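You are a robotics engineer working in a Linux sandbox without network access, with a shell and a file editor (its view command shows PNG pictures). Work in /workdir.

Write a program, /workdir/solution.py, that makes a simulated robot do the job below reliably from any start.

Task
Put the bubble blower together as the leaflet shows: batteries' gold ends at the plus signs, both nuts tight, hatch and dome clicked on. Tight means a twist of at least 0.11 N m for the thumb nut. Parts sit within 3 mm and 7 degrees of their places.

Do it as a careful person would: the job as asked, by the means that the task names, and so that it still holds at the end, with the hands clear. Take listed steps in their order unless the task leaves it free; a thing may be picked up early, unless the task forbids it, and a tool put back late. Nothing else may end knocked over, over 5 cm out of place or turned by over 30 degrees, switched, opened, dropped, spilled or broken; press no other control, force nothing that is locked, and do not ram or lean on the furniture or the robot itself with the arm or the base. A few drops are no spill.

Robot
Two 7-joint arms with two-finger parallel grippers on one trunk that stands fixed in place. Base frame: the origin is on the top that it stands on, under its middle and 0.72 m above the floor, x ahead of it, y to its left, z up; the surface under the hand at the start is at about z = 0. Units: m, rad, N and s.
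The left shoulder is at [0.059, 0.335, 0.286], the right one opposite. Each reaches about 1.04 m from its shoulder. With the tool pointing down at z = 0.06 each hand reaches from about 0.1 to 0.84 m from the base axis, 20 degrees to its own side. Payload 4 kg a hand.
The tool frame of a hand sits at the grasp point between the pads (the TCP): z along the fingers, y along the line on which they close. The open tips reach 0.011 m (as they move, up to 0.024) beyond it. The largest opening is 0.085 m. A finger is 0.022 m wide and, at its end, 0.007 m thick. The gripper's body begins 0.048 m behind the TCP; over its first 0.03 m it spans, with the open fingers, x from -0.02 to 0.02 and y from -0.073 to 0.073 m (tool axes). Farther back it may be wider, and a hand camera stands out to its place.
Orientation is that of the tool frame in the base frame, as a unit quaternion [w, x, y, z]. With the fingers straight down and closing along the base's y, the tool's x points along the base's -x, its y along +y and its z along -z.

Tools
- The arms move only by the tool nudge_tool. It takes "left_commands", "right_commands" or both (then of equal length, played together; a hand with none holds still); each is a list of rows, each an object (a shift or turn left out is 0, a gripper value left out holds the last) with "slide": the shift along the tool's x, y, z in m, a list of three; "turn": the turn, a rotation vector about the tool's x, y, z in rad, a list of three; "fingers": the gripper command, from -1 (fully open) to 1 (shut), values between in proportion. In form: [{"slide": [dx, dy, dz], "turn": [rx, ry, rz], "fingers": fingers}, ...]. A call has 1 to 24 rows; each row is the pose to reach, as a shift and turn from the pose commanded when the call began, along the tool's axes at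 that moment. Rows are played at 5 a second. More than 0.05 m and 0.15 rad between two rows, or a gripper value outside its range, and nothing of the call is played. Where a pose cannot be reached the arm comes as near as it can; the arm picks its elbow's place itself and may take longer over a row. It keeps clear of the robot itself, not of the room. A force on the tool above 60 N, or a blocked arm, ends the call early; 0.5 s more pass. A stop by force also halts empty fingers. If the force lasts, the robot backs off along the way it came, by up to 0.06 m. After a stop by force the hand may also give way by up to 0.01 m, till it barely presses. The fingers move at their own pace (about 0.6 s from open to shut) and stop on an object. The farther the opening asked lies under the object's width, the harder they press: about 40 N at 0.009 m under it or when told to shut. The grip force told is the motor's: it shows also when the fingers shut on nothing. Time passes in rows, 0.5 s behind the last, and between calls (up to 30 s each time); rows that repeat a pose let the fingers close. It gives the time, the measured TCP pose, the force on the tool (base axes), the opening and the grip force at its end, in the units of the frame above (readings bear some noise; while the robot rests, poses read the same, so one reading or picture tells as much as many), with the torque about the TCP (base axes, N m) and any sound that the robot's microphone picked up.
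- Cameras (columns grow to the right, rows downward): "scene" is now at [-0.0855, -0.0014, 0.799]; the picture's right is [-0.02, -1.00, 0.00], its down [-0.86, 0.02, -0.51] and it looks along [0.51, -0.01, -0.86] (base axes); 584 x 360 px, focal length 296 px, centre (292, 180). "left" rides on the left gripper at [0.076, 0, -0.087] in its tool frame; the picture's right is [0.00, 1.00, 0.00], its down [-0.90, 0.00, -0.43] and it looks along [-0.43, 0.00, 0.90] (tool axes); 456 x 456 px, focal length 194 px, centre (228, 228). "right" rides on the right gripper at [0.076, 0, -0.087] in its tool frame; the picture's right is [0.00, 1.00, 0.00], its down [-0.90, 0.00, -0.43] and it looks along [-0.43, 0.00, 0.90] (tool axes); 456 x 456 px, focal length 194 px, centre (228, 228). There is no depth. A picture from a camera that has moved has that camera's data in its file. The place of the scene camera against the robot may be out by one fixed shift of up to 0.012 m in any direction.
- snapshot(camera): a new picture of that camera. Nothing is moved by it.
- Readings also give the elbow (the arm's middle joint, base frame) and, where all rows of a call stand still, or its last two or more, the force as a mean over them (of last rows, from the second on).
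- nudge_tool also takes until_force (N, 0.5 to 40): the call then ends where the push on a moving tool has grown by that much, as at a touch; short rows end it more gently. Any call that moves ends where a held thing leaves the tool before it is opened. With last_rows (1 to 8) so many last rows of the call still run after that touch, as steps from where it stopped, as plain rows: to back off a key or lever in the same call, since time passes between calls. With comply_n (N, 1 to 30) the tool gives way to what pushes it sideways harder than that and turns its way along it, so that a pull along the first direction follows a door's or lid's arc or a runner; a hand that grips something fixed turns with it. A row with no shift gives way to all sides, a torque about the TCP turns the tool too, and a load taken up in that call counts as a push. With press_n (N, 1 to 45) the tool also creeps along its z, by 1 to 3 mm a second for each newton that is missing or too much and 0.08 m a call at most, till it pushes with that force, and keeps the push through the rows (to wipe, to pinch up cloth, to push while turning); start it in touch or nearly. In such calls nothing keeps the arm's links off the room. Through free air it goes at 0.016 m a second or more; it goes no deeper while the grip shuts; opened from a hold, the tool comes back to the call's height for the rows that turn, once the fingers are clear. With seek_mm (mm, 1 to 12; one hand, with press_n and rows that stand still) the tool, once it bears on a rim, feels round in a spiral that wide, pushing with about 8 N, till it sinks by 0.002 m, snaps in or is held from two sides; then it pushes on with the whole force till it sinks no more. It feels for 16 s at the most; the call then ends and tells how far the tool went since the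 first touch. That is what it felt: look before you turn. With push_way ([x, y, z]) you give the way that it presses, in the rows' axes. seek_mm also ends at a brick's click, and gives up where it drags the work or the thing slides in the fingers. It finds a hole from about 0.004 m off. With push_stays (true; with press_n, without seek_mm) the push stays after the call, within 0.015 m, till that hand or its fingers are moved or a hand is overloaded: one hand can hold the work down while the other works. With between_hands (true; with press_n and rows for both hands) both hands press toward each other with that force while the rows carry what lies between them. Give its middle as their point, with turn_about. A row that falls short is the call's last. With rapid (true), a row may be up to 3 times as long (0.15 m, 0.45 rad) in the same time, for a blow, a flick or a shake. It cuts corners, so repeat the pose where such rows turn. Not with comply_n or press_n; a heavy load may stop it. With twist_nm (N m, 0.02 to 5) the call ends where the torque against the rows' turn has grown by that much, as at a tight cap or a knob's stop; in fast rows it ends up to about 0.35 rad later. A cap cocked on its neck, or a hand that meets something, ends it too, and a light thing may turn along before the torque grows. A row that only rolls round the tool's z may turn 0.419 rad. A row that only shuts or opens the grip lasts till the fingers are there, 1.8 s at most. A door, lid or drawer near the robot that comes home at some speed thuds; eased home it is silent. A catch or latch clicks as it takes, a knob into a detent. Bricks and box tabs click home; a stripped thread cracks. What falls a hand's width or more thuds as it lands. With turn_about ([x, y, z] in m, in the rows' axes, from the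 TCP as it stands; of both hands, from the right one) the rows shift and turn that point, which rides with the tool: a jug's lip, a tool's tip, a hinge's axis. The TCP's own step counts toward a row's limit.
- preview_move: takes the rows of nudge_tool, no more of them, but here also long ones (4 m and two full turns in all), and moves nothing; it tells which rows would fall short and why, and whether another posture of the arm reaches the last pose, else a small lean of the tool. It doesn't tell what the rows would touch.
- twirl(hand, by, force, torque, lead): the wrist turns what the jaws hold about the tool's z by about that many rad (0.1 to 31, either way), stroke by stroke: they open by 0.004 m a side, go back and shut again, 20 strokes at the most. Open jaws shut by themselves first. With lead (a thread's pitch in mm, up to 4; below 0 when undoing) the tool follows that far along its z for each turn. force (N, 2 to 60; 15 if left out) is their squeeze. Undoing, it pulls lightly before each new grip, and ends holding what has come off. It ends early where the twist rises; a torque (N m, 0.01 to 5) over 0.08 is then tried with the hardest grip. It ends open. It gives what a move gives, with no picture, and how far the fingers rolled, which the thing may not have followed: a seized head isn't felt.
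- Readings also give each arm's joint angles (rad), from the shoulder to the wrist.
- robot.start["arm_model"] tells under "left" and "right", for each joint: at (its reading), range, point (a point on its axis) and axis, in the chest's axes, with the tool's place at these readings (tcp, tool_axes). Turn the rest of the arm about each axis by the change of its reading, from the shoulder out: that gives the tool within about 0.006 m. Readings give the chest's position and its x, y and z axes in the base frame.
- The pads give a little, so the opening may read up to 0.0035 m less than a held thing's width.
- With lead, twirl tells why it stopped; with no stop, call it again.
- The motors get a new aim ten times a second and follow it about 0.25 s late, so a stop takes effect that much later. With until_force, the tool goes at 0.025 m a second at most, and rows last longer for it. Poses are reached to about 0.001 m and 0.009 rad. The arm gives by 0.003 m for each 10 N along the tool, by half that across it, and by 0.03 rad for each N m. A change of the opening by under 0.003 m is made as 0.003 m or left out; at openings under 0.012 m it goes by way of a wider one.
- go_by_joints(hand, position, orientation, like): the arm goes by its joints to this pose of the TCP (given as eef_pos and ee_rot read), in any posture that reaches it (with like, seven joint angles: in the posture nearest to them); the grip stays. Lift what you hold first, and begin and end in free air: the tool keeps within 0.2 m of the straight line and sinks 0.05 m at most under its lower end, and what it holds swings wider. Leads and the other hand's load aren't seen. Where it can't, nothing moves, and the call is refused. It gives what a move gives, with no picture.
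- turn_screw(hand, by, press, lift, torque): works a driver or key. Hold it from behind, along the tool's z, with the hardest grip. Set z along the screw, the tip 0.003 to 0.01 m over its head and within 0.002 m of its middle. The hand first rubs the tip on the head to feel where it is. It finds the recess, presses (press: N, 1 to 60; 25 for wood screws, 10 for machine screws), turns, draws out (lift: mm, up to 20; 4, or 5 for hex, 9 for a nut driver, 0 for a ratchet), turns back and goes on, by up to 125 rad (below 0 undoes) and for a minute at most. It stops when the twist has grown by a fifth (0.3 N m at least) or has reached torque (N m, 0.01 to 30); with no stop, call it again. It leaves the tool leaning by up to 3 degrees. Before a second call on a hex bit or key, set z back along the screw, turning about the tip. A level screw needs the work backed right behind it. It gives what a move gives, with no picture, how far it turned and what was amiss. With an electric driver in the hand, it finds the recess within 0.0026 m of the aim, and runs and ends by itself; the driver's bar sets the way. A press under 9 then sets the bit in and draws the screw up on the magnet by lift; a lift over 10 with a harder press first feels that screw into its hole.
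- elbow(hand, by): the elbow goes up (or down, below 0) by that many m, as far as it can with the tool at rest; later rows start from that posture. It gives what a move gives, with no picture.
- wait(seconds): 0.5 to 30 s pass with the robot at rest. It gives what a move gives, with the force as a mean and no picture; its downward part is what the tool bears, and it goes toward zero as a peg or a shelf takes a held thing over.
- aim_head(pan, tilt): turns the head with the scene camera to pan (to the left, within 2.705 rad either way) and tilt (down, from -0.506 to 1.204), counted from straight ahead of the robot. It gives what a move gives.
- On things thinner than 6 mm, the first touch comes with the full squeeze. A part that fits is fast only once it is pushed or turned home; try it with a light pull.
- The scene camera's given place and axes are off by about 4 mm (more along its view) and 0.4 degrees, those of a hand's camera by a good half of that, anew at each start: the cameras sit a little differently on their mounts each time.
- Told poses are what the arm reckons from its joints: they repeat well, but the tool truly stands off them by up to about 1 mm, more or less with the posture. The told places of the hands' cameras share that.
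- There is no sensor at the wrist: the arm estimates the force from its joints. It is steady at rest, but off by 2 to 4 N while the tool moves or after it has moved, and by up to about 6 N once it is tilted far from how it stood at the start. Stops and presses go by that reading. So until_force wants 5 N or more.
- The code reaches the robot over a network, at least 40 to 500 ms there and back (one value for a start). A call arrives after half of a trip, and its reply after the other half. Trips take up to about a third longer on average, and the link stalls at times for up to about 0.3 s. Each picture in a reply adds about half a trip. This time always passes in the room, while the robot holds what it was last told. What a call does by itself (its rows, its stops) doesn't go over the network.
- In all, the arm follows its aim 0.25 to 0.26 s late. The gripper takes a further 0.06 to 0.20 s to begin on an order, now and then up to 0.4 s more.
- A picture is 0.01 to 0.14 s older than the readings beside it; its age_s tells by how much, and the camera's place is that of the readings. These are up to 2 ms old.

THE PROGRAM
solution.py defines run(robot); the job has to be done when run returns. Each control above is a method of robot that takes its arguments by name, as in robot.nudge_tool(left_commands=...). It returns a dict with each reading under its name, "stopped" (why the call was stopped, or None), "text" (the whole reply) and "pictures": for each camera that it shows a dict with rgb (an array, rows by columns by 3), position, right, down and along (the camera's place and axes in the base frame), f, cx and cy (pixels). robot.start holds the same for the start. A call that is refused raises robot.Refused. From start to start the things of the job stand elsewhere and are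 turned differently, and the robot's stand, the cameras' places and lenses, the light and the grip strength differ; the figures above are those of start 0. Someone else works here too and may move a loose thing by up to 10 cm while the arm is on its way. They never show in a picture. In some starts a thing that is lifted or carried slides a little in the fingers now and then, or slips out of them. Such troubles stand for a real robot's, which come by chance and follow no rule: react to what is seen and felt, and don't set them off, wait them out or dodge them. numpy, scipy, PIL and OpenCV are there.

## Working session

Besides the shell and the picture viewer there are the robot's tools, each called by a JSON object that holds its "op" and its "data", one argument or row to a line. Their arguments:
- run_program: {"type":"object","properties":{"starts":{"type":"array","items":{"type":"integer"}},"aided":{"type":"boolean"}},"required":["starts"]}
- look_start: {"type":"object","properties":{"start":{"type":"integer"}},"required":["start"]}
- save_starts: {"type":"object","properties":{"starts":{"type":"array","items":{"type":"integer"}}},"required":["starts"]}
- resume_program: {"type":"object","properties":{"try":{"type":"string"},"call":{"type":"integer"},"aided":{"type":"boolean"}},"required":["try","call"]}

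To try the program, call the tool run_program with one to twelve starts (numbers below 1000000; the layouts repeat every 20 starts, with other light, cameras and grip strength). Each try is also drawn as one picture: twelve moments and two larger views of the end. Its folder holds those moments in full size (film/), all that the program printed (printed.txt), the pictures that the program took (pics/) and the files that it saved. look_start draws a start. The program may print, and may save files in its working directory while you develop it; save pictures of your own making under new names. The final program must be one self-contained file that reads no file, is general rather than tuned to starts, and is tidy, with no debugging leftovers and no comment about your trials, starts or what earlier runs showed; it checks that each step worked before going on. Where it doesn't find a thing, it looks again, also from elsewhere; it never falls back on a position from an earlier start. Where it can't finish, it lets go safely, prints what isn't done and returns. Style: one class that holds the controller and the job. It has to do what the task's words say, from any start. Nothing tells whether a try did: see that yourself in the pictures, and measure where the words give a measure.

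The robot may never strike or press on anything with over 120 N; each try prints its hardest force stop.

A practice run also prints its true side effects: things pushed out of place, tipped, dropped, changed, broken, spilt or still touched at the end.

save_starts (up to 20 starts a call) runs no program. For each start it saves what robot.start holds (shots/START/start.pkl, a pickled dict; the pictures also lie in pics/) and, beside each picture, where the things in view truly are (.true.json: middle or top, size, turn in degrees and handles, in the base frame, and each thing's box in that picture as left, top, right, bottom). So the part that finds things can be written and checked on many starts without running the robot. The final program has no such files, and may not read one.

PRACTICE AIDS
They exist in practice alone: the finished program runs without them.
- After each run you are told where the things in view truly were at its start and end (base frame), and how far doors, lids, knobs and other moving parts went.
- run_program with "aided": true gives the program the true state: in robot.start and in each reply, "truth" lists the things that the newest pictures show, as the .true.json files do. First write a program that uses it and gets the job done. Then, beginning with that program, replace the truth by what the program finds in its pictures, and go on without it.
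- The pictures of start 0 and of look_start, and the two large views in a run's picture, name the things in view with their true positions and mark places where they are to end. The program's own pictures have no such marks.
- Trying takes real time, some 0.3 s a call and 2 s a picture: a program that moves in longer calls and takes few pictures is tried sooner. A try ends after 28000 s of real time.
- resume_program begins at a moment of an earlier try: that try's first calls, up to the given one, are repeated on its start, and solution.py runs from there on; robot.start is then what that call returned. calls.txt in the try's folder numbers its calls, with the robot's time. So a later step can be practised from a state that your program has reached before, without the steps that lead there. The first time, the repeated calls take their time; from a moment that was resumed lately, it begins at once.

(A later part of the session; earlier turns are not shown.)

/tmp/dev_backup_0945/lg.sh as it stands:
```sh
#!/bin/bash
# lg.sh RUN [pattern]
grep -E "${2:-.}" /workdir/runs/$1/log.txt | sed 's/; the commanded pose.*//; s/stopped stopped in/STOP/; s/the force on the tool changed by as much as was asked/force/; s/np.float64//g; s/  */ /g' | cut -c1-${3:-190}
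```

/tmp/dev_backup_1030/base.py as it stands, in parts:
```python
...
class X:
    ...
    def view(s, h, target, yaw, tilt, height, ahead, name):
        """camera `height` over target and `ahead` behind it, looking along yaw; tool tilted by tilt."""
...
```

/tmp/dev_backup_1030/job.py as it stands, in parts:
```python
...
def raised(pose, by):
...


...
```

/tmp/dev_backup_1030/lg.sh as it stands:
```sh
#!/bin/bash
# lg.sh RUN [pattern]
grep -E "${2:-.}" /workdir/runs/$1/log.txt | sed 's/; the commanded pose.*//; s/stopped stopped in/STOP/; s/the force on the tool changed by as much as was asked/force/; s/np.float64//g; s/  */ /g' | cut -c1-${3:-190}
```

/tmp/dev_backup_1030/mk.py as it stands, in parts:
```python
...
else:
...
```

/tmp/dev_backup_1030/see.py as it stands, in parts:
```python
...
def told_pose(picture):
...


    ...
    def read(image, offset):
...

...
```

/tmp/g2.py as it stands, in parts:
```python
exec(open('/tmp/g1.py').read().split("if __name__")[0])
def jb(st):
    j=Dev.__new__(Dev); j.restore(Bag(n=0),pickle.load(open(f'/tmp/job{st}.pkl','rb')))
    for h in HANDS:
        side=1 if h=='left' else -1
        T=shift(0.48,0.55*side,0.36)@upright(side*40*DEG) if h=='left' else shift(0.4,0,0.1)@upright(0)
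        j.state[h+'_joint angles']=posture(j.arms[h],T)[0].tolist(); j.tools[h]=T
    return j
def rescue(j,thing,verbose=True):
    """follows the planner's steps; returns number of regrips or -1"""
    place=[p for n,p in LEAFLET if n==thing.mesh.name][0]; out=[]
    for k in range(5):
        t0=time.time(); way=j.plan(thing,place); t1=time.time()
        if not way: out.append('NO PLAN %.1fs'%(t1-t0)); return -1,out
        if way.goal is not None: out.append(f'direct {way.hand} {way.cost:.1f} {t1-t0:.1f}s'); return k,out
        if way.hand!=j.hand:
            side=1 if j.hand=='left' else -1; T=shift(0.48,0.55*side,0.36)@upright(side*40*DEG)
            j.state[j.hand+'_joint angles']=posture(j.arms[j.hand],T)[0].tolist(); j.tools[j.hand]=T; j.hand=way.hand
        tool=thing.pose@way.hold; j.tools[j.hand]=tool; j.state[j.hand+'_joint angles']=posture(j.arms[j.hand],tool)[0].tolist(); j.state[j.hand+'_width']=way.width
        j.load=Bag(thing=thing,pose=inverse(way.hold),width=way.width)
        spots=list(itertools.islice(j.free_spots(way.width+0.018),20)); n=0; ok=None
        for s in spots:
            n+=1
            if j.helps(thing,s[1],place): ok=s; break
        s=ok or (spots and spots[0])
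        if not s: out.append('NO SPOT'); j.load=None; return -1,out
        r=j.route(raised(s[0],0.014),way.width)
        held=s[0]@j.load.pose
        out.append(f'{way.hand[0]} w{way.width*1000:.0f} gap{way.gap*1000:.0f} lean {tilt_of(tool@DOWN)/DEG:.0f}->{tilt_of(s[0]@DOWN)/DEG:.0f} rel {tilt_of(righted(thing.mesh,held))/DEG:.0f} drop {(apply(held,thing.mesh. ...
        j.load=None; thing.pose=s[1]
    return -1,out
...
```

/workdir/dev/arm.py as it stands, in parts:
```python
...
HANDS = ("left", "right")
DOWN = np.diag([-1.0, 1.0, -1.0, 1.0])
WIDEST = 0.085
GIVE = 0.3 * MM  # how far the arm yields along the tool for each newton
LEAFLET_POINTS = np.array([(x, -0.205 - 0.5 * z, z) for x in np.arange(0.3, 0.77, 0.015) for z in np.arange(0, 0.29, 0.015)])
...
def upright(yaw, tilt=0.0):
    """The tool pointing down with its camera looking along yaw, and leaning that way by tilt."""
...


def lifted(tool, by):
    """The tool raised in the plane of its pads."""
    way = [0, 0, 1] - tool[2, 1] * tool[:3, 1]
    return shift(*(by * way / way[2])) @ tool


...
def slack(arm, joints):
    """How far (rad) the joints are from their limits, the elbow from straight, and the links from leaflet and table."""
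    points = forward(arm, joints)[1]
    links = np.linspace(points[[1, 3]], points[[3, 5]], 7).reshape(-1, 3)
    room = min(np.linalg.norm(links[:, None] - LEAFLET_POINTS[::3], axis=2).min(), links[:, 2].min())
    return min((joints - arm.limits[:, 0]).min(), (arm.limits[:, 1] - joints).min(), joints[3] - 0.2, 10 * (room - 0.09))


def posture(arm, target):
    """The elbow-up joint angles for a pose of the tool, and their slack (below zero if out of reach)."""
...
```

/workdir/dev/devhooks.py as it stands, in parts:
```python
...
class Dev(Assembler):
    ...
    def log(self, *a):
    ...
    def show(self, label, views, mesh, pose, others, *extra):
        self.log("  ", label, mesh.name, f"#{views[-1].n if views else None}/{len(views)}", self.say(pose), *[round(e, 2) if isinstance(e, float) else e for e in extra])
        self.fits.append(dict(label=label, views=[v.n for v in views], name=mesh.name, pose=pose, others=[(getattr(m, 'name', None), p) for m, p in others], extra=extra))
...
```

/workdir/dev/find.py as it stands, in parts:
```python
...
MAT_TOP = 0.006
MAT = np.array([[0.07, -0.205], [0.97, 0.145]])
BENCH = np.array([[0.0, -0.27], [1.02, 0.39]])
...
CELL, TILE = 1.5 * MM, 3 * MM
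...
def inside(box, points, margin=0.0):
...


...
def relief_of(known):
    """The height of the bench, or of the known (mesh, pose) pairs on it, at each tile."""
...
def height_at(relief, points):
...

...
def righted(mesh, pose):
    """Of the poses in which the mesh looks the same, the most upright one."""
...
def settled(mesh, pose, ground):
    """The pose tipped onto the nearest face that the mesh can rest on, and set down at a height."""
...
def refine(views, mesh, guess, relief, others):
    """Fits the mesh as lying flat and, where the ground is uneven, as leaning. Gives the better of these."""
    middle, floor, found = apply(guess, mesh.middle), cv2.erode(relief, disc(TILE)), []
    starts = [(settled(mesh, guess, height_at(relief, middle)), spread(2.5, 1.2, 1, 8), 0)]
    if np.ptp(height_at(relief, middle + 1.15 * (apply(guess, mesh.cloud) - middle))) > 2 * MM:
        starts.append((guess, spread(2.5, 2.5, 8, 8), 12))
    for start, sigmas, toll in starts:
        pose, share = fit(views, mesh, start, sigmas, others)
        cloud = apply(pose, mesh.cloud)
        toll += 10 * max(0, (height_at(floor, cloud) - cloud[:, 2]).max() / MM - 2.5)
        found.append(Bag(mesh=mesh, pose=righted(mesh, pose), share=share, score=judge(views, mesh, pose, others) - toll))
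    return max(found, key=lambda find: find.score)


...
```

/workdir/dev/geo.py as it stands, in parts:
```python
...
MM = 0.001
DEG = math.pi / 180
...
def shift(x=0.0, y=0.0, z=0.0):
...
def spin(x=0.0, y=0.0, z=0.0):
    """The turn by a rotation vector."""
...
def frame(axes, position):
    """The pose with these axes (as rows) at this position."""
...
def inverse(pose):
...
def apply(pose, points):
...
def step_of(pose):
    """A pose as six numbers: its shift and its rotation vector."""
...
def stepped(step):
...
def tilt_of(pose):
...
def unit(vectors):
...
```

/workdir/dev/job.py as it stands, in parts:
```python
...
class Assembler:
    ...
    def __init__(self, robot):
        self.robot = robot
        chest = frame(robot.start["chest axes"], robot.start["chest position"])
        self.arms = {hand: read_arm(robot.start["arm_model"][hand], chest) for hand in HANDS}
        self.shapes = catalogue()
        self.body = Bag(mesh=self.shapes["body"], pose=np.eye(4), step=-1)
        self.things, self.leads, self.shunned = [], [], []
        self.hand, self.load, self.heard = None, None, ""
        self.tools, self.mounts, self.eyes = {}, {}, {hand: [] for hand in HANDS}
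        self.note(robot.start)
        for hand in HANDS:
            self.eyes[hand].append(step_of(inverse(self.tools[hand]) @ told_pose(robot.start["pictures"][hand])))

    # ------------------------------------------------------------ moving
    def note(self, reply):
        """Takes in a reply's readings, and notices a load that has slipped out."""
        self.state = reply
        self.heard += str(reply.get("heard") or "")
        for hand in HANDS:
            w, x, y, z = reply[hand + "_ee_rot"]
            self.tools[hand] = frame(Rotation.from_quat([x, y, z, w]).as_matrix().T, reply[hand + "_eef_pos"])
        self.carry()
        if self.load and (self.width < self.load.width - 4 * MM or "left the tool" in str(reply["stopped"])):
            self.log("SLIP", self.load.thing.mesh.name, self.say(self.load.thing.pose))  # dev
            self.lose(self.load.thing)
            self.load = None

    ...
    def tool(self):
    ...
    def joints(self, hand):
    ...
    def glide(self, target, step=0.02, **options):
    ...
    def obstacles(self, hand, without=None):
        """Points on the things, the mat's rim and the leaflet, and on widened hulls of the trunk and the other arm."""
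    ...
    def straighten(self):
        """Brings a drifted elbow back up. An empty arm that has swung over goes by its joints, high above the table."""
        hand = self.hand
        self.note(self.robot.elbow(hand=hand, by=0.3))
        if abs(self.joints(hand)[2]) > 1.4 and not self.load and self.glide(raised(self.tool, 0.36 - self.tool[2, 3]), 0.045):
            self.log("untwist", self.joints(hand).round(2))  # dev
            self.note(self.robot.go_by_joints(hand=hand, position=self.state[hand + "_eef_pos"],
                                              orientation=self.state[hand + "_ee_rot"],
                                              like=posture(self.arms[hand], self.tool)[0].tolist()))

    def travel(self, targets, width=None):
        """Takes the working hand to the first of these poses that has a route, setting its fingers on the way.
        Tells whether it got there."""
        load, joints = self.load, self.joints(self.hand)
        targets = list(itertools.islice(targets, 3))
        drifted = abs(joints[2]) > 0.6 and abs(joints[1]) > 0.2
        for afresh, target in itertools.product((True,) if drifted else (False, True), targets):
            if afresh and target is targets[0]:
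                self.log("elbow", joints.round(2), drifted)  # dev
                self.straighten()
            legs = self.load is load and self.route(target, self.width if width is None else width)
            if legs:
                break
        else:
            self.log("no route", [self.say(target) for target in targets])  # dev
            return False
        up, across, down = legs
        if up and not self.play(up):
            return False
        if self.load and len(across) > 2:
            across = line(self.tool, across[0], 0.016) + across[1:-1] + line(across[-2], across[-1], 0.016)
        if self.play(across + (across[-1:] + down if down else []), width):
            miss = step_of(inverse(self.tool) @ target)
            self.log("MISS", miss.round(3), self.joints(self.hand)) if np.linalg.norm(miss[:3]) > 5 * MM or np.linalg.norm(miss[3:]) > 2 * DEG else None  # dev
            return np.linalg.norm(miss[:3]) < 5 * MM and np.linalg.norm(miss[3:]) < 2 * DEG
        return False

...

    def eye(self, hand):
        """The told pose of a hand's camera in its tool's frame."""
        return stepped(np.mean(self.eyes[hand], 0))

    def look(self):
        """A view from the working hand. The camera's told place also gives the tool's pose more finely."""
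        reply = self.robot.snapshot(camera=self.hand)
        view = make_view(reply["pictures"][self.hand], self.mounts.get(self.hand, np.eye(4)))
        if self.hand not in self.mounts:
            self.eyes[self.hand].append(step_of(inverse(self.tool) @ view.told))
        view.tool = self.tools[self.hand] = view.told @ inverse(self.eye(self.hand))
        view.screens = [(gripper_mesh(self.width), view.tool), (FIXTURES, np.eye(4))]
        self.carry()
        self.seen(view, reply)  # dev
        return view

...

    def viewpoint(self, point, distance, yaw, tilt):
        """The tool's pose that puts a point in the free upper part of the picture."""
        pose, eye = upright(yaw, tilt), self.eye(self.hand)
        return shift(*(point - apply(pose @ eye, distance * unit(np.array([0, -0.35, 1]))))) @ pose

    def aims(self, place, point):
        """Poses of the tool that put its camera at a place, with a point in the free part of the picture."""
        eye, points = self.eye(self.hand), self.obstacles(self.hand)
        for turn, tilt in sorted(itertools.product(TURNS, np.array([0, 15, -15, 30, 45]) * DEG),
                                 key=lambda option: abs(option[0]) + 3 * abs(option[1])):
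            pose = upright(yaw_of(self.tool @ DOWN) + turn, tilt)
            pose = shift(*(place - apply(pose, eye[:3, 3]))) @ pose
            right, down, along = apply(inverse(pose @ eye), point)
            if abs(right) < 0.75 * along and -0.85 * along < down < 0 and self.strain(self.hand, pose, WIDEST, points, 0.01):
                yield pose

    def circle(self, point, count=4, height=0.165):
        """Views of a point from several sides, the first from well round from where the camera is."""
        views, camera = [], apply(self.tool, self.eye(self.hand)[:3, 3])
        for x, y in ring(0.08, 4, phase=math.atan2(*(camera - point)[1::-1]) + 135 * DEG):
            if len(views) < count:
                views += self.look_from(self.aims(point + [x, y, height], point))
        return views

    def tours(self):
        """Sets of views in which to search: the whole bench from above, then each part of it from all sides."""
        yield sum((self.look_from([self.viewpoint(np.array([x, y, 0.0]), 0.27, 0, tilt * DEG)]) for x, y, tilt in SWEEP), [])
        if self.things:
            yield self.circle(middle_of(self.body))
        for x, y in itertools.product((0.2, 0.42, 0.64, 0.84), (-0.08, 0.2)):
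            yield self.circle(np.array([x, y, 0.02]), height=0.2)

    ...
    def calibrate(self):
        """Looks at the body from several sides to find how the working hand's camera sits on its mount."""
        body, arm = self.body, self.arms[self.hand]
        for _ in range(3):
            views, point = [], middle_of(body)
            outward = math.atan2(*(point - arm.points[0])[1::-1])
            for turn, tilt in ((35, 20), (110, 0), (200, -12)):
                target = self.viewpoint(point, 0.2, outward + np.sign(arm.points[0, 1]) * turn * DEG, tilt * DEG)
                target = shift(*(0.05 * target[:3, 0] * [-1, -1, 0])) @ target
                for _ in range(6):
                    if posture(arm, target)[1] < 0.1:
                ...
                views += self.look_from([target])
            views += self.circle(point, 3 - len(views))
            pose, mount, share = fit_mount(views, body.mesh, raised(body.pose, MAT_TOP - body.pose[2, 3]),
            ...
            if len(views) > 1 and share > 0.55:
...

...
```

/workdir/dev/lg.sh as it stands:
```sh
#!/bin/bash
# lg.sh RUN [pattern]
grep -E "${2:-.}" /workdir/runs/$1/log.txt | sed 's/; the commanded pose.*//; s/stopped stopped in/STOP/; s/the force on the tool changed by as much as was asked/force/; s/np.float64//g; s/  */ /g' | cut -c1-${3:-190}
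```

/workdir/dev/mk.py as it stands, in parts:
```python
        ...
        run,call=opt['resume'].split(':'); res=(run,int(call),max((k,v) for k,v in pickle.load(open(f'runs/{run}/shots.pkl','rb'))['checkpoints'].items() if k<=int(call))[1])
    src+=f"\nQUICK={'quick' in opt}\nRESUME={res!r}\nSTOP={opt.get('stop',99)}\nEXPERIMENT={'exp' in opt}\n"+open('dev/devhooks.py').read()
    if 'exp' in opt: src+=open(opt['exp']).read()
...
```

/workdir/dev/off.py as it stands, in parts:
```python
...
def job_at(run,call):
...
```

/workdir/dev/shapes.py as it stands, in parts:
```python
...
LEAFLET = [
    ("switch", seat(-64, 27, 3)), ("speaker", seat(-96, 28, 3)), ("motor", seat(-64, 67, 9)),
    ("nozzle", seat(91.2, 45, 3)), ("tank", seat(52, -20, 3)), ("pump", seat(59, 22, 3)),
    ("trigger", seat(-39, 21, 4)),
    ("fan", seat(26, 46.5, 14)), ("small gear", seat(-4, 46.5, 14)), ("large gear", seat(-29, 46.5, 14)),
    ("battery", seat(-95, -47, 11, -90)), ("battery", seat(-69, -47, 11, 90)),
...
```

```bash
cd /workdir; python - <<'E'
import re
def sub(f,a,b,n=1):
    s=open(f).read(); assert s.count(a)>=1,(f,a); assert n==0 or s.count(a)==n,(f,a,s.count(a)); open(f,'w').write(s.replace(a,b))
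A='dev/arm.py'; J='dev/job.py'; F='dev/find.py'
sub(A,'WIDEST = 0.085\n','EYE = shift(0.076, 0, -0.087) @ spin(y=-25.4 * DEG) @ spin(z=90 * DEG)  # a hand camera\'s told pose on its tool\nWIDEST = 0.085\n')
sub(A,'''    """How far (rad) the joints are from their limits, the elbow from straight, and the links from leaflet and table."""''','''    """How far (rad) the joints are from their limits, elbow and wrist from straight, and the links from things."""''')
sub(A,'''    return min((joints - arm.limits[:, 0]).min(), (arm.limits[:, 1] - joints).min(), joints[3] - 0.2, 10 * (room - 0.09))''',
'''    return min(*(joints - arm.limits[:, 0]), *(arm.limits[:, 1] - joints), joints[3] - 0.2, joints[5] - 0.08,
               10 * (room - 0.09))''')
sub(J,'''        self.tools, self.mounts, self.eyes = {}, {}, {hand: [] for hand in HANDS}
        self.note(robot.start)
        for hand in HANDS:
            self.eyes[hand].append(step_of(inverse(self.tools[hand]) @ told_pose(robot.start["pictures"][hand])))
''','''        self.tools, self.mounts = {}, {}
        self.offsets = {hand: (told_pose(robot.start["pictures"][hand]) @ inverse(EYE))[:3, 3] - robot.start[hand + "_eef_pos"]
                        for hand in HANDS}
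        self.note(robot.start)
''')
sub(J,'''            self.tools[hand] = frame(Rotation.from_quat([x, y, z, w]).as_matrix().T, reply[hand + "_eef_pos"])''',
'''            axes = Rotation.from_quat([x, y, z, w]).as_matrix().T
            self.tools[hand] = frame(axes, reply[hand + "_eef_pos"] + self.offsets[hand])''')
sub(J,'''    def eye(self, hand):
        """The told pose of a hand's camera in its tool's frame."""
        return stepped(np.mean(self.eyes[hand], 0))

''','')
sub(J,'''        """A view from the working hand. The camera's told place also gives the tool's pose more finely."""''','''        """A view from the working hand. The camera's told place gives the tool's pose more finely than the readings
        do, so these are offset to agree with it."""''')
sub(J,'''        if self.hand not in self.mounts:
            self.eyes[self.hand].append(step_of(inverse(self.tool) @ view.told))
        view.tool = self.tools[self.hand] = view.told @ inverse(self.eye(self.hand))
''','''        view.tool = view.told @ inverse(EYE)
        self.log("offset", (self.offsets[self.hand] * 1e3).round(1), ((view.tool - self.tool)[:3, 3] * 1e3).round(1))  # dev
        self.offsets[self.hand] += 0.4 * (view.tool - self.tool)[:3, 3]
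        self.tools[self.hand] = view.tool
''')
sub(J,'''    def viewpoint(self, point, distance, yaw, tilt):
        """The tool's pose that puts a point in the free upper part of the picture."""
        pose, eye = upright(yaw, tilt), self.eye(self.hand)
        return shift(*(point - apply(pose @ eye, distance * unit(np.array([0, -0.35, 1]))))) @ pose

''','')
sub(A,'''def lifted(tool, by):''','''def viewpoint(point, distance, yaw, tilt):
    """The tool's pose that puts a point in the free upper part of its camera's picture."""
    pose = upright(yaw, tilt)
    return shift(*(point - apply(pose @ EYE, distance * unit(np.array([0, -0.35, 1]))))) @ pose


def lifted(tool, by):''')
sub(J,'self.viewpoint(','viewpoint(',0)
sub(J,'''        eye, points = self.eye(self.hand), self.obstacles(self.hand)
''','''        points = self.obstacles(self.hand)
''')
sub(J,'apply(pose, eye[:3, 3])','apply(pose, EYE[:3, 3])')
sub(J,'inverse(pose @ eye)','inverse(pose @ EYE)')
sub(J,'self.eye(self.hand)[:3, 3]','EYE[:3, 3]')
sub(J,'''            for turn, tilt in ((35, 20), (110, 0), (200, -12)):
                target = viewpoint(point, 0.2, outward + np.sign(arm.points[0, 1]) * turn * DEG, tilt * DEG)
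                target = shift(*(0.05 * target[:3, 0] * [-1, -1, 0])) @ target
''','''            for turn, tilt, aside in ((30, 20, 0.07), (45, 15, -0.07), (185, -5, 0.07), (200, -12, -0.07)):
                target = viewpoint(point, 0.2, outward + np.sign(arm.points[0, 1]) * turn * DEG, tilt * DEG)
                target = shift(*(0.05 * target[:3, 0] * [-1, -1, 0])) @ target @ shift(y=aside)
''')
sub(J,'views += self.circle(point, 3 - len(views))','views += self.circle(point, 4 - len(views))')
sub(J,'''        """Brings a drifted elbow back up. An empty arm that has swung over goes by its joints, high above the table."""
        hand = self.hand
        self.note(self.robot.elbow(hand=hand, by=0.3))
        if abs(self.joints(hand)[2]) > 1.4 and not self.load and self.glide(raised(self.tool, 0.36 - self.tool[2, 3]), 0.045):
''','''        """Brings a drifted elbow back up. An empty arm that has swung over goes by its joints, high above the table."""
        hand = self.hand
        self.note(self.robot.elbow(hand=hand, by=0.3))
        swung = abs(self.joints(hand)[2]) > 1.4 or self.joints(hand)[5] < 0
        if swung and not self.load and self.glide(raised(self.tool, 0.36 - self.tool[2, 3]), 0.045):
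''')
sub(J,'drifted = abs(joints[2]) > 0.6 and abs(joints[1]) > 0.2','drifted = abs(joints[2]) > 0.6 and abs(joints[1]) > 0.2 or joints[5] < 0')
sub(F,'''        toll += 10 * max(0, (height_at(floor, cloud) - cloud[:, 2]).max() / MM - 2.5)
''','''        toll += 10 * max(0, (height_at(floor, cloud) - cloud[:, 2]).max() / MM - 2.5)
        toll += 4 * (tilt_of(righted(mesh, pose)) > 120 * DEG)
''')
sub('dev/devhooks.py','''self.log("  ", label''','''self.log("  ", label''')
E
cat /tmp/g1.py; ls /tmp/job*.pkl
```

```text
# offline: initial discovery through the real methods
exec(open('/workdir/dev/off.py').read())
import io
def fresh(st):
    S=pickle.load(open(f'/workdir/shots/{st%20}/start.pkl','rb')); S.setdefault('stopped',None)
    j=Dev(Bag(start=S,n=0)); j.hand='right'; j.shots=[]; j.fits=[]; return j
if __name__=='__main__':
  for st in map(int,sys.argv[1:]):
    D=load(f'023_start{st}'); j=fresh(st); j.shots=D['shots']; t0=time.time()
    views=[view_of(s) for s in D['shots'][1:]]
    for k,v in enumerate(views): v.n=k+1
    j.find_body([views]); j.things.append(j.body); j.discover(views,['cover'])
    near=best_views(views,middle_of(j.body),0.04,5)
    pose,mount,share=fit_mount(near,j.body.mesh,raised(j.body.pose,MAT_TOP-j.body.pose[2,3]),spread(4,0.3,0.1,2),[])
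    j.place_body(pose)
    for v in views: v.camera=v.told@mount
    j.take_stock(views); print(st,j.missing(),time.time()-t0)
    pickle.dump(j.snap(),open(f'/tmp/job{st}.pkl','wb'))
/tmp/job107.pkl
```

```bash
cd /workdir; python - <<'E'
s=open('/tmp/g2.py').read()
s=s.split("if __name__")[0].replace("exec(open('/tmp/g1.py').read().split(\"","exec(open('/workdir/dev/off.py').read())#",1)
E
cat > /tmp/g3.py <<'E'
exec(open('/workdir/dev/off.py').read())
src=open('/tmp/g2.py').read(); exec(src[src.index('def rescue'):src.index("if __name__=='__main__'")])
def scene(run,call,hand='right'):
    j=job_at(run,call); j.hand=hand; j.shunned=[]
    for h in HANDS:
        side=1 if h=='left' else -1
        T=shift(0.48,0.55*side,0.36)@upright(side*40*DEG) if h!=hand else shift(0.45,0,0.1)@upright(0)
        j.state[h+'_joint angles']=posture(j.arms[h],T)[0].tolist(); j.tools[h]=T
    return j
if __name__=='__main__':
    rng=np.random.default_rng(int(sys.argv[1]))
    for k in range(int(sys.argv[2])):
        run,call=[('025_start104',28),('025_start109',29),('025_start111',32)][k%3]
        j=scene(run,call); ts=[t for t in j.things[1:] if t.mesh.name!='cover']; t=ts[rng.integers(len(ts))]
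        step=[n for n,p in LEAFLET].index(t.mesh.name)
        j.things=[u for u in j.things if u is t or u is j.body or [n for n,p in LEAFLET].index(u.mesh.name)>=step]
        pts=j.obstacles('right',t); tree=cKDTree(pts[pts[:,2]<0.05,:2])
        while True:
            xy=rng.uniform([0.14,-0.17],[0.7,0.22]); R=np.eye(4); R[:3,:3]=Rotation.random(random_state=rng).as_matrix()
            pose=shift(*xy,0.02)@R@shift(*-t.mesh.middle); pose=righted(t.mesh,settled(t.mesh,pose,MAT_TOP*inside(MAT,xy)))
            gap=tree.query(apply(pose,t.mesh.cloud)[:,:2])[0].min()
            if gap>2*MM and relief_of([(u.mesh,u.pose) for u in j.things if u is not t])[int((xy[1]-BENCH[0,1])/TILE),int(xy[0]/TILE)]<0.007: break
        t.pose=pose
        print(run[-3:],t.mesh.name,xy.round(2),'tilt',round(tilt_of(pose)/DEG),'gap',round(gap*1e3),*rescue(j,t),flush=True)
E
(python /tmp/g3.py 1 150 > /tmp/g3_1.txt 2>&1 &) ; python dev/mk.py dev
```

```text
2063 lines
```

{"op": "run_program", "data": {
  "starts": [207,214,219,218,203,201],
  "aided": true
}}

```text
start 207: the program ran to its end; ended at 926 s after 458 calls; force stops 0; side effects: none; picture: runs/026_start207/film.png
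truly, at the start (base frame, m): bubble blower body middle [0.512, 0.046, 0.029], turned -180.0 degrees; toy motor middle [0.346, -0.071, 0.014], turned -95.0 degrees; soap pump middle [0.265, 0.157, 0.016], turned -112.0 degrees; toy speaker middle [0.343, 0.093, 0.017], turned 58.0 degrees; soap tank middle [0.27, 0.051, 0.02], turned -114.0 degrees; toy trigger middle [0.126, 0.054, 0.019], turned -170.0 degrees; large gear middle [0.341, 0.15, 0.013], turned 143.0 degrees; small gear middle [0.23, 0.107, 0.015], turned -97.0 degrees; bubble blower cover middle [0.811, 0.068, 0.026], turned 103.0 degrees; fan wheel middle [0.33, 0.038, 0.015], turned -180.0 degrees; bubble nozzle middle [0.258, -0.046, 0.02], turned 90.0 degrees; battery middle [0.84, -0.086, 0.013], turned -180.0 degrees; toy switch middle [0.119, 0.162, 0.006], turned -42.0 degrees; battery middle [0.755, -0.086, 0.013], turned -180.0 degrees; thumb nut middle [0.297, -0.149, 0.014], turned -54.0 degrees; thumb nut middle [0.23, -0.108, 0.014], turned 64.0 degrees
truly, at the end (base frame, m): bubble blower body middle [0.529, 0.058, 0.029], turned 173.0 degrees; toy trigger middle [0.566, 0.052, 0.023], turned 173.0 degrees; bubble blower cover middle [0.539, 0.057, 0.042], turned 173.0 degrees; bubble nozzle middle [0.418, 0.027, 0.024], turned 173.0 degrees; battery middle [0.602, 0.096, 0.025], turned -98.0 degrees; battery middle [0.628, 0.092, 0.025], turned 83.0 degrees; thumb nut middle [0.62, -0.019, 0.052], turned 89.0 degrees; thumb nut middle [0.23, -0.108, 0.014], turned 64.0 degrees; battery hatch middle [0.165, -0.042, 0.016], turned -90.0 degrees; gold dome middle [0.605, -0.139, 0.014], turned 78.0 degrees; bubble blower leaflet middle [0.52, -0.305, 0.133], turned 180.0 degrees
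Stopped: the body is nowhere to be seen
Not done: nut, nut, dome, hatch.
end sim 925 wall 2118 cpu 128

start 214: the program ran to its end; ended at 571 s after 355 calls; force stops 0; side effects: none; picture: runs/026_start214/film.png
truly, at the start (base frame, m): bubble blower body middle [0.544, 0.095, 0.029], turned -75.0 degrees; toy motor middle [0.526, -0.148, 0.014], turned -83.0 degrees; soap pump middle [0.372, 0.176, 0.014], turned 48.0 degrees; toy speaker middle [0.216, 0.021, 0.017], turned -59.0 degrees; soap tank middle [0.21, 0.204, 0.014], turned 101.0 degrees; toy trigger middle [0.113, 0.092, 0.019], turned -52.0 degrees; large gear middle [0.186, 0.083, 0.015], turned -154.0 degrees; small gear middle [0.272, 0.072, 0.015], turned -163.0 degrees; bubble blower cover middle [0.848, 0.137, 0.026], turned 152.0 degrees; fan wheel middle [0.33, 0.004, 0.015], turned 177.0 degrees; bubble nozzle middle [0.272, -0.173, 0.02], turned 180.0 degrees; battery middle [0.84, -0.086, 0.013], turned 180.0 degrees; toy switch middle [0.117, 0.14, 0.019], turned -11.0 degrees; battery middle [0.755, -0.086, 0.013], turned 180.0 degrees; thumb nut middle [0.297, -0.084, 0.014], turned 39.0 degrees; thumb nut middle [0.216, -0.099, 0.014], turned -35.0 degrees
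truly, at the end (base frame, m): bubble blower body middle [0.537, 0.102, 0.029], turned -79.0 degrees; toy trigger middle [0.531, 0.14, 0.023], turned -79.0 degrees; bubble blower cover middle [0.535, 0.113, 0.042], turned -79.0 degrees; bubble nozzle middle [0.601, 0.007, 0.024], turned -79.0 degrees; battery middle [0.479, 0.161, 0.025], turned 11.0 degrees; battery middle [0.474, 0.186, 0.025], turned -169.0 degrees; thumb nut middle [0.583, 0.213, 0.054], turned -96.0 degrees; thumb nut middle [0.216, -0.099, 0.014], turned -35.0 degrees; battery hatch middle [0.143, -0.04, 0.016], turned -84.0 degrees; gold dome middle [0.659, -0.151, 0.014], turned 2.0 degrees; bubble blower leaflet middle [0.52, -0.305, 0.133], turned 180.0 degrees
Stopped: the body is nowhere to be seen
Not done: nut, nut, dome, hatch.
end sim 571 wall 1371 cpu 83

start 219: the program ran to its end; ended at 905 s after 383 calls; force stops 0; side effects: none; picture: runs/026_start219/film.png
truly, at the start (base frame, m): bubble blower body middle [0.518, 0.07, 0.029], turned -75.0 degrees; toy motor middle [0.362, -0.041, 0.014], turned 78.0 degrees; soap pump middle [0.341, 0.205, 0.014], turned 23.0 degrees; toy speaker middle [0.256, 0.193, 0.011], turned 102.0 degrees; soap tank middle [0.182, 0.204, 0.014], turned -71.0 degrees; toy trigger middle [0.108, 0.108, 0.019], turned -144.0 degrees; large gear middle [0.19, 0.007, 0.015], turned 155.0 degrees; small gear middle [0.185, 0.098, 0.015], turned 155.0 degrees; bubble blower cover middle [0.825, 0.098, 0.026], turned 45.0 degrees; fan wheel middle [0.32, 0.072, 0.015], turned 94.0 degrees; bubble nozzle middle [0.259, -0.013, 0.02], turned -51.0 degrees; battery middle [0.84, -0.086, 0.013], turned 180.0 degrees; toy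 switch middle [0.11, 0.03, 0.019], turned -86.0 degrees; battery middle [0.755, -0.086, 0.013], turned 180.0 degrees; thumb nut middle [0.303, -0.115, 0.014], turned -142.0 degrees; thumb nut middle [0.26, -0.172, 0.014], turned 75.0 degrees
truly, at the end (base frame, m): bubble blower body middle [0.517, 0.074, 0.029], turned -75.0 degrees; toy trigger middle [0.508, 0.11, 0.023], turned -73.0 degrees; bubble blower cover middle [0.514, 0.084, 0.042], turned -75.0 degrees; bubble nozzle middle [0.587, -0.017, 0.024], turned -75.0 degrees; battery middle [0.454, 0.128, 0.025], turned 15.0 degrees; battery middle [0.448, 0.153, 0.025], turned -165.0 degrees; thumb nut middle [0.554, 0.187, 0.05], turned -88.0 degrees; thumb nut middle [0.594, 0.02, 0.05], turned 96.0 degrees; battery hatch middle [0.451, 0.14, 0.047], turned -76.0 degrees; gold dome middle [0.547, 0.103, 0.064], turned 138.0 degrees; bubble blower leaflet middle [0.526, -0.305, 0.133], turned -180.0 degrees
The bubble blower is put together.
end sim 904 wall 2575 cpu 87

start 218: the program ran to its end; ended at 919 s after 417 calls; force stops 0; side effects: none; picture: runs/026_start218/film.png
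truly, at the start (base frame, m): bubble blower body middle [0.56, 0.102, 0.029], turned 103.0 degrees; toy motor middle [0.322, -0.15, 0.014], turned -169.0 degrees; soap pump middle [0.206, 0.159, 0.016], turned -58.0 degrees; toy speaker middle [0.271, 0.109, 0.017], turned 105.0 degrees; soap tank middle [0.337, 0.119, 0.02], turned -112.0 degrees; toy trigger middle [0.124, 0.073, 0.019], turned 33.0 degrees; large gear middle [0.257, 0.201, 0.009], turned 136.0 degrees; small gear middle [0.343, 0.193, 0.009], turned -118.0 degrees; bubble blower cover middle [0.81, 0.097, 0.026], turned -108.0 degrees; fan wheel middle [0.338, 0.009, 0.015], turned 114.0 degrees; bubble nozzle middle [0.246, -0.032, 0.02], turned -170.0 degrees; battery middle [0.84, -0.086, 0.013], turned 180.0 degrees; toy switch middle [0.167, 0.141, 0.019], turned 174.0 degrees; battery middle [0.755, -0.086, 0.013], turned 180.0 degrees; thumb nut middle [0.33, -0.09, 0.014], turned 180.0 degrees; thumb nut middle [0.234, -0.094, 0.014], turned 113.0 degrees
truly, at the end (base frame, m): bubble blower body middle [0.566, 0.106, 0.029], turned 93.0 degrees; toy trigger middle [0.567, 0.068, 0.023], turned 94.0 degrees; bubble blower cover middle [0.567, 0.095, 0.042], turned 93.0 degrees; bubble nozzle middle [0.516, 0.209, 0.024], turned 93.0 degrees; battery middle [0.617, 0.04, 0.025], turned -177.0 degrees; battery middle [0.618, 0.014, 0.025], turned 3.0 degrees; thumb nut middle [0.507, 0.002, 0.05], turned 176.0 degrees; thumb nut middle [0.501, 0.174, 0.05], turned 141.0 degrees; battery hatch middle [0.618, 0.027, 0.047], turned 93.0 degrees; gold dome middle [0.531, 0.083, 0.064], turned 128.0 degrees; bubble blower leaflet middle [0.52, -0.305, 0.133], turned 180.0 degrees
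The bubble blower is put together.
end sim 920 wall 2536 cpu 92

start 203: the program ran to its end; ended at 975 s after 416 calls; force stops 0; side effects: none; picture: runs/026_start203/film.png
truly, at the start (base frame, m): bubble blower body middle [0.547, 0.102, 0.029], turned 97.0 degrees; toy motor middle [0.497, -0.084, 0.014], turned 100.0 degrees; soap pump middle [0.2, 0.187, 0.014], turned 166.0 degrees; toy speaker middle [0.278, 0.143, 0.017], turned -49.0 degrees; soap tank middle [0.175, 0.062, 0.02], turned -63.0 degrees; toy trigger middle [0.09, 0.044, 0.019], turned 34.0 degrees; large gear middle [0.411, 0.094, 0.015], turned -103.0 degrees; small gear middle [0.303, 0.046, 0.015], turned 152.0 degrees; bubble blower cover middle [0.849, 0.134, 0.026], turned 138.0 degrees; fan wheel middle [0.244, 0.04, 0.015], turned 26.0 degrees; bubble nozzle middle [0.246, -0.032, 0.02], turned -170.0 degrees; battery middle [0.84, -0.086, 0.013], turned 180.0 degrees; toy switch middle [0.121, 0.214, 0.013], turned 24.0 degrees; battery middle [0.755, -0.086, 0.013], turned 180.0 degrees; thumb nut middle [0.374, -0.104, 0.014], turned 126.0 degrees; thumb nut middle [0.223, -0.094, 0.014], turned -110.0 degrees
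truly, at the end (base frame, m): bubble blower body middle [0.553, 0.106, 0.029], turned 88.0 degrees; toy trigger middle [0.551, 0.069, 0.023], turned 93.0 degrees; bubble blower cover middle [0.553, 0.095, 0.042], turned 88.0 degrees; bubble nozzle middle [0.511, 0.213, 0.024], turned 89.0 degrees; battery middle [0.599, 0.036, 0.025], turned 178.0 degrees; thumb nut middle [0.485, 0.008, 0.05], turned 110.0 degrees; thumb nut middle [0.495, 0.179, 0.05], turned -71.0 degrees; battery hatch middle [0.598, 0.023, 0.047], turned 88.0 degrees; gold dome middle [0.516, 0.087, 0.064], turned 139.0 degrees; bubble blower leaflet middle [0.52, -0.305, 0.133], turned 180.0 degrees
The bubble blower is put together.
end sim 974 wall 2693 cpu 121

start 201: the program ran to its end; ended at 1147 s after 698 calls; force stops 0; side effects: none; picture: runs/026_start201/film.png
truly, at the start (base frame, m): bubble blower body middle [0.512, 0.046, 0.029], turned 180.0 degrees; toy motor middle [0.314, -0.151, 0.014], turned 30.0 degrees; soap pump middle [0.196, 0.07, 0.02], turned -14.0 degrees; toy speaker middle [0.26, 0.02, 0.017], turned 80.0 degrees; soap tank middle [0.304, 0.016, 0.02], turned 92.0 degrees; toy trigger middle [0.114, 0.208, 0.013], turned -178.0 degrees; large gear middle [0.34, 0.197, 0.009], turned -169.0 degrees; small gear middle [0.172, 0.192, 0.009], turned -41.0 degrees; bubble blower cover middle [0.837, 0.1, 0.026], turned -147.0 degrees; fan wheel middle [0.25, 0.198, 0.009], turned 175.0 degrees; bubble nozzle middle [0.217, -0.126, 0.02], turned -170.0 degrees; battery middle [0.84, -0.086, 0.013], turned 180.0 degrees; toy switch middle [0.128, 0.058, 0.019], turned -89.0 degrees; battery middle [0.755, -0.086, 0.013], turned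 180.0 degrees; thumb nut middle [0.321, -0.075, 0.014], turned 3.0 degrees; thumb nut middle [0.247, -0.183, 0.014], turned 177.0 degrees
truly, at the end (base frame, m): bubble blower body middle [0.51, 0.048, 0.029], turned -180.0 degrees; toy motor middle [0.314, -0.151, 0.014], turned 30.0 degrees; soap pump middle [0.196, 0.07, 0.02], turned -14.0 degrees; soap tank middle [0.304, 0.016, 0.02], turned 92.0 degrees; toy trigger middle [0.114, 0.208, 0.013], turned -178.0 degrees; large gear middle [0.34, 0.197, 0.009], turned -169.0 degrees; bubble blower cover middle [0.837, 0.1, 0.026], turned -147.0 degrees; fan wheel middle [0.25, 0.198, 0.009], turned 175.0 degrees; bubble nozzle middle [0.217, -0.126, 0.02], turned -170.0 degrees; battery middle [0.755, -0.086, 0.013], turned 180.0 degrees; thumb nut middle [0.321, -0.075, 0.014], turned 3.0 degrees; thumb nut middle [0.247, -0.183, 0.014], turned 177.0 degrees; battery hatch middle [0.214, -0.046, 0.016], turned -161.0 degrees; gold dome middle [0.559, -0.152, 0.014], turned 143.0 degrees; bubble blower leaflet middle [0.52, -0.305, 0.133], turned 180.0 degrees
Stopped: the speaker does not go into its place
Not done: speaker, motor, nozzle, tank, pump, trigger, fan, small gear, large gear, battery, battery, cover, nut, nut, dome, hatch.
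end sim 1147 wall 2170 cpu 141
```

```bash
cd /workdir; for r in 026_start207 026_start214; do echo "### $r"; sed -n '/CHECKPOINT 13/,$p' runs/$r/log.txt | grep -v offset | cut -c1-330 | tail -32; done
```

```text
### 026_start207
[774|445] width 0.0265 0.0267 26.9 in hand [ 0.4 -0.   0.9] yaw -0.5 tilt 0.2
[780|448]    load nut #162/1 [638.6  -5.1  66.8] yaw -90.1 tilt 0.3 0.65 0.28
[780|448]    body closed toy #162/1 [511.2  46.6   7.6] yaw -180.0 tilt 0.6 0.78 [0.5 0.5 1.3] yaw -0.1 tilt 0.6
[782|450]    load nut #163/1 [612.8 -17.7  58.5] yaw -90.2 tilt 0.6 0.7 0.16
[782|450]    body closed toy #163/2 [511.2  46.5   7.5] yaw -180.0 tilt 0.6 0.75 [ 0.   0.1 -0.1] yaw -0.0 tilt 0.0
[785|451] stopped stopped in row 5 (left hand): the force on the tool changed by as much as was asked; the commanded pose now lies on the row's line, as far along as the tool got
[785|451] insert [0. 0.] tool [-0.13  0.1  -4.96] [2.2, -2.9, -1.0]
[844|452] twirl 31 0.08 {'fingers rolled': 13.439, 'strokes': 5} None [614.9 -19.   76.4] yaw -20.1 tilt 0.4
[844|453]    body closed toy #164/1 [511.2  46.4   7.3] yaw 179.8 tilt 0.7 0.75 [-0.   0.2 -0.2] yaw -0.2 tilt 0.1
[917|454] twirl 31 0.08 {'fingers rolled': 15.882, 'strokes': 6} None [616.9 -17.4  75.4] yaw -30.7 tilt 0.4
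[917|455]    body closed toy #165/1 [510.7  47.8   8.3] yaw 180.0 tilt 0.7 0.12 [ 0.6 -1.5  0.9] yaw 0.2 tilt 0.0
[917|455] find body ('[538.1  60.7   6.3] yaw 160.4 tilt 2.6', 0.21)
Traceback (most recent call last):
  File "solution.py", line 1969, in run
    stage()
    ~~~~~^^
  File "solution.py", line 1957, in work
    self.assemble()
    ~~~~~~~~~~~~~^^
  File "solution.py", line 1945, in assemble
    self.install(step)
    ~~~~~~~~~~~~^^^^^^
  File "solution.py", line 1909, in install
    fast = self.tighten() if name == "nut" else step > COVER_STEP and self.click()
           ~~~~~~~~~~~~^^
  File "solution.py", line 1872, in tighten
    self.find_body([[view]])
    ~~~~~~~~~~~~~~^^^^^^^^^^
  File "solution.py", line 1504, in find_body
    raise RuntimeError("the body is nowhere to be seen")
RuntimeError: the body is nowhere to be seen
[917|455] elbow [ 0.34  1.12 -0.63  0.9   0.59  1.27  2.84] True
### 026_start214
[490|339]    look nut #132/1 [297.9 -84.3   6. ] yaw -141.3 tilt 0.1 0.84
[493|342]    near nut #133/2 [298.  -84.3   5.5] yaw -141.3 tilt 0.2 0.83
[494|344]    held nut #134/1 [298.9 -84.2   5.5] yaw -141.0 tilt 0.2 0.8
[494|344] width 0.0265 0.0267 37.8 in hand [ 0.2 -0.9  0.6] yaw 0.0 tilt 0.2
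[500|347]    load nut #135/1 [560.5 229.6  67.4] yaw -104.7 tilt 0.3 0.77 0.05
[500|347]    body closed toy #135/1 [544.3  94.3   7. ] yaw -75.1 tilt 0.6 0.77 [ 0.2 -0.3  1. ] yaw -0.4 tilt 0.6
[501|349]    load nut #136/1 [580.  208.3  57.2] yaw -105.2 tilt 0.6 0.79 0.21
[501|349]    body closed toy #136/2 [544.6  94.5   7. ] yaw -75.0 tilt 0.7 0.72 [-0.1  0.3 -0.1] yaw 0.1 tilt 0.1
[503|350] insert [0. 0.] tool [-0.57 -1.36 -3.27] [1.1, 1.3, 5.6]
[565|351] twirl 31 0.08 {'fingers rolled': 15.533, 'strokes': 6} None [582.9 212.8  73.1] yaw -35.2 tilt 0.9
[565|352]    body closed toy #137/1 [545.2  95.7   6.3] yaw -74.7 tilt 0.8 0.21 [-1.   0.9 -0.6] yaw 0.3 tilt 0.1
[565|352] find body ('[524.1 148.1   3.8] yaw 79.9 tilt 0.5', 0.24)
Traceback (most recent call last):
  File "solution.py", line 1969, in run
    stage()
    ~~~~~^^
  File "solution.py", line 1957, in work
    self.assemble()
    ~~~~~~~~~~~~~^^
  File "solution.py", line 1945, in assemble
    self.install(step)
    ~~~~~~~~~~~~^^^^^^
  File "solution.py", line 1909, in install
    fast = self.tighten() if name == "nut" else step > COVER_STEP and self.click()
           ~~~~~~~~~~~~^^
  File "solution.py", line 1872, in tighten
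    self.find_body([[view]])
    ~~~~~~~~~~~~~~^^^^^^^^^^
  File "solution.py", line 1504, in find_body
    raise RuntimeError("the body is nowhere to be seen")
RuntimeError: the body is nowhere to be seen
[565|352] elbow [-0.24  0.96 -0.85  1.48  0.77  1.05  2.97] True
```

```bash
cd /workdir; dev/lg.sh 026_start201 'SLIP|NOT CONF|LOAD SH|MISS|no route|==|verified|untwist|spot|found speaker|insert|width' 200 | head -70
```

```text
[49|30] found speaker #7/4 [258.5 16.5 6. ] yaw -1.7 tilt 0.0 0.69 124 [(65, 179), (64, 179)] None err [-1.5 -3.5 -0.6] true tilt 0 yaw 80.0
[49|30] == switch ('right', 3.0, 'direct', 0.014, '[126.7 54.5 42.5] yaw -178.7 tilt 0.0')
[89|37] width 0.0119 0.012 42.7 in hand [ 0.3 -0.2 0.2] yaw -0.3 tilt 0.2
[95|40] LOAD SHIFTED
[95|40] spot [519.8 100.2 42.7] yaw 89.4 tilt 0.0 -> [520. 100. 6.] yaw 179.6 tilt 0.0
[118|54] == switch ('right', 2.7, 'direct', 0.014, '[522.9 103.7 44.3] yaw 178.8 tilt 0.0')
[132|61] width 0.0205 0.02 43.4 in hand [-0. -0.1 0.1] yaw -1.0 tilt 0.5
[141|67] insert [0. 0.] tool [ 0.66 -0.63 -8.62] [-0.4, -1.5, 1.5]
[145|70] insert [0. 0.] tool [ 0.73 -0.29 -7.98] [-0.4, -0.9, 0.6]
[149|73] insert [0.0006 0. ] tool [ 0.59 0.28 -6.54] [-0.2, -1.6, -0.9]
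[153|76] insert [-0.0006 0. ] tool [-0.14 0.67 -6.63] [-0.1, -0.9, -0.3]
[157|79] insert [0. 0.0006] tool [-0.04 0.37 -5.19] [-0.6, -0.6, -1.2]
[161|82] insert [ 0. -0.0006] tool [ 0.34 0.87 -6.72] [0.2, -1.4, -1.0]
[162|83] spot [547.4 -74.7 44.6] yaw -91.9 tilt 0.0 -> [545. -75. 6.] yaw 90.0 tilt 0.0
[185|98] == switch ('right', 2.6, 'direct', 0.014, '[544.7 -76.5 44.3] yaw -92.0 tilt 0.0')
[195|105] width 0.0205 0.02 42.4 in hand [-1.5 -0.7 -0.4] yaw -1.1 tilt 0.1
[200|108] LOAD SHIFTED
[200|108] spot [518.3 99.9 43.9] yaw 28.4 tilt 0.0 -> [520. 100. 6.] yaw -150.5 tilt 0.0
[233|125] NOT CONFIRMED large gear
[233|125] == switch ('right', 2.7, 'direct', 0.014, '[524.4 104. 42.5] yaw 117.3 tilt 0.0')
[244|132] width 0.0119 0.012 42.9 in hand [-0.8 1. 0.7] yaw 0.9 tilt 0.2
[254|138] insert [0. 0.] tool [-0.54 -0.33 -8.32] [0.6, -1.2, -0.3]
[257|141] insert [0. 0.] tool [-0.31 0.05 -8.05] [0.2, -1.2, 0.9]
[261|144] insert [0.0006 0. ] tool [ 0.58 -0.45 -8.18] [0.6, -1.2, 0.0]
[265|147] insert [-0.0006 0. ] tool [-0.94 0.35 -8.07] [-0.4, -0.5, -0.8]
[269|150] insert [0. 0.0006] tool [ 0.11 -0.16 -8.2 ] [0.7, -1.6, 1.5]
[273|153] insert [ 0. -0.0006] tool [-0.53 -0.56 -8.34] [0.3, -0.5, 0.6]
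[274|154] spot [671.1 24.2 43.3] yaw 91.0 tilt 0.0 -> [670. 25. 6.] yaw -0.4 tilt 0.0
[285|160] no route []
[292|166] NOT CONFIRMED dome
[292|166] == switch ('right', 2.9, 'direct', 0.014, '[673.3 27.1 44.3] yaw -179.8 tilt 0.0')
[302|173] width 0.02 0.02 43.1 in hand [0.5 0.8 0.8] yaw -0.3 tilt 0.2
[312|179] insert [0. 0.] tool [ 0.71 -0.6 -8.72] [-0.3, 0.6, 1.0]
[316|182] insert [0. 0.] tool [ 0.29 -0.1 -8.57] [-0.1, -0.5, 1.7]
[319|185] insert [0.0006 0. ] tool [ 0.27 0.48 -8.37] [1.4, -0.3, 0.2]
[323|188] insert [-0.0006 0. ] tool [ 0.83 -0.48 -8.63] [0.0, -1.7, 1.2]
[327|191] insert [0. 0.0006] tool [-0.01 0.93 -5.98] [0.4, -1.9, -0.2]
[331|194] insert [ 0. -0.0006] tool [ 0.86 1.49 -7.18] [-0.7, -2.4, 0.8]
[332|195] spot [546.3 -75.5 45.3] yaw -89.4 tilt 0.0 -> [545. -75. 6.] yaw -89.9 tilt 0.0
[355|210] == switch ('right', 2.6, 'direct', 0.014, '[542.9 -77.1 44.3] yaw -89.7 tilt 0.0')
[366|217] width 0.0205 0.02 42.9 in hand [-0.5 -0.7 -0.1] yaw -0.3 tilt 0.2
[380|225] insert [0. 0.] tool [ 0.03 0.05 -0.56] [0.3, -0.9, 0.9]
[394|231] verified switch 0 [([-64.0, 28.0, 17.0], 0, 0)]
[394|231] == speaker ('right', 3.3, 'direct', 0.014, '[258.5 16.5 43.7] yaw 178.3 tilt 0.0')
[412|243] NOT CONFIRMED pump
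[412|243] NOT CONFIRMED small gear
[412|243] found speaker #83/4 [261.6 21.1 6. ] yaw -107.1 tilt 0.0 0.58 67 [(27, 179), (27, 179)] None err [ 1.6 1.1 -0.6] true tilt 0 yaw 80.0
[412|243] == speaker ('right', 3.3, 'direct', 0.014, '[261.6 21.1 43.7] yaw -167.1 tilt 0.0')
[425|250] width 0.0235 0.024 43.1 in hand [ 0. -0.6 0.2] yaw 0.1 tilt 0.1
[430|253] LOAD SHIFTED
[430|253] spot [670.2 24.5 43.8] yaw -150.2 tilt 0.0 -> [670. 25. 6.] yaw -90.3 tilt 0.0
[451|266] found speaker #91/4 [667.6 26. 6. ] yaw -103.7 tilt 0.0 0.72 101 [(41, 180), (40, 180)] None err [-3.4 2. -0.6] true tilt 0 yaw 97.0
[451|266] == speaker ('right', 2.9, 'direct', 0.014, '[667.6 26. 43.7] yaw -13.7 tilt 0.0')
[464|273] width 0.0235 0.024 42.8 in hand [ 0.4 -0.3 -0.2] yaw 0.2 tilt 0.4
[468|276] LOAD SHIFTED
[468|276] spot [670.4 25.5 43.6] yaw -0.1 tilt 0.0 -> [670. 25. 6.] yaw -90.2 tilt 0.0
[481|283] no route []
[486|287] found speaker #98/3 [668.5 25.2 6. ] yaw -164.7 tilt 0.0 0.65 84 [(39, 179), (39, 179)] None err [-3.5 0.2 -0.6] true tilt 0 yaw 109.0
[486|287] == speaker ('right', 2.7, 'direct', 0.014, '[668.5 25.2 43.7] yaw -14.7 tilt 0.0')
[498|294] width 0.024 0.024 42.9 in hand [ 0.7 -0.6 0.5] yaw 0.0 tilt 0.6
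[501|297] LOAD SHIFTED
[501|297] spot [670.8 25.9 44.3] yaw -0.4 tilt 0.0 -> [670. 25. 6.] yaw -150.4 tilt 0.0
[514|304] no route []
[519|308] found speaker #105/3 [669.2 26.1 6. ] yaw -58.8 tilt 0.0 0.64 81 [(38, 180), (38, 180)] None err [-2.8 0.1 -0.6] true tilt 0 yaw 123.0
[519|308] == speaker ('right', 2.7, 'direct', 0.014, '[669.2 26.1 43.7] yaw -28.8 tilt 0.0')
[530|315] width 0.024 0.024 42.7 in hand [-0.1 -0.8 0.8] yaw -0.3 tilt 0.3
[533|318] LOAD SHIFTED
[533|318] spot [670.5 25.7 44.5] yaw -30.4 tilt 0.0 -> [670. 25. 6.] yaw -60.1 tilt 0.0
[546|325] no route []
[552|329] found speaker #112/3 [667.9 27.4 6. ] yaw 14.4 tilt 0.0 0.7 99 [(39, 180), (39, 180)] None err [-4.1 0.4 -0.6] true tilt 0 yaw 122.0
```

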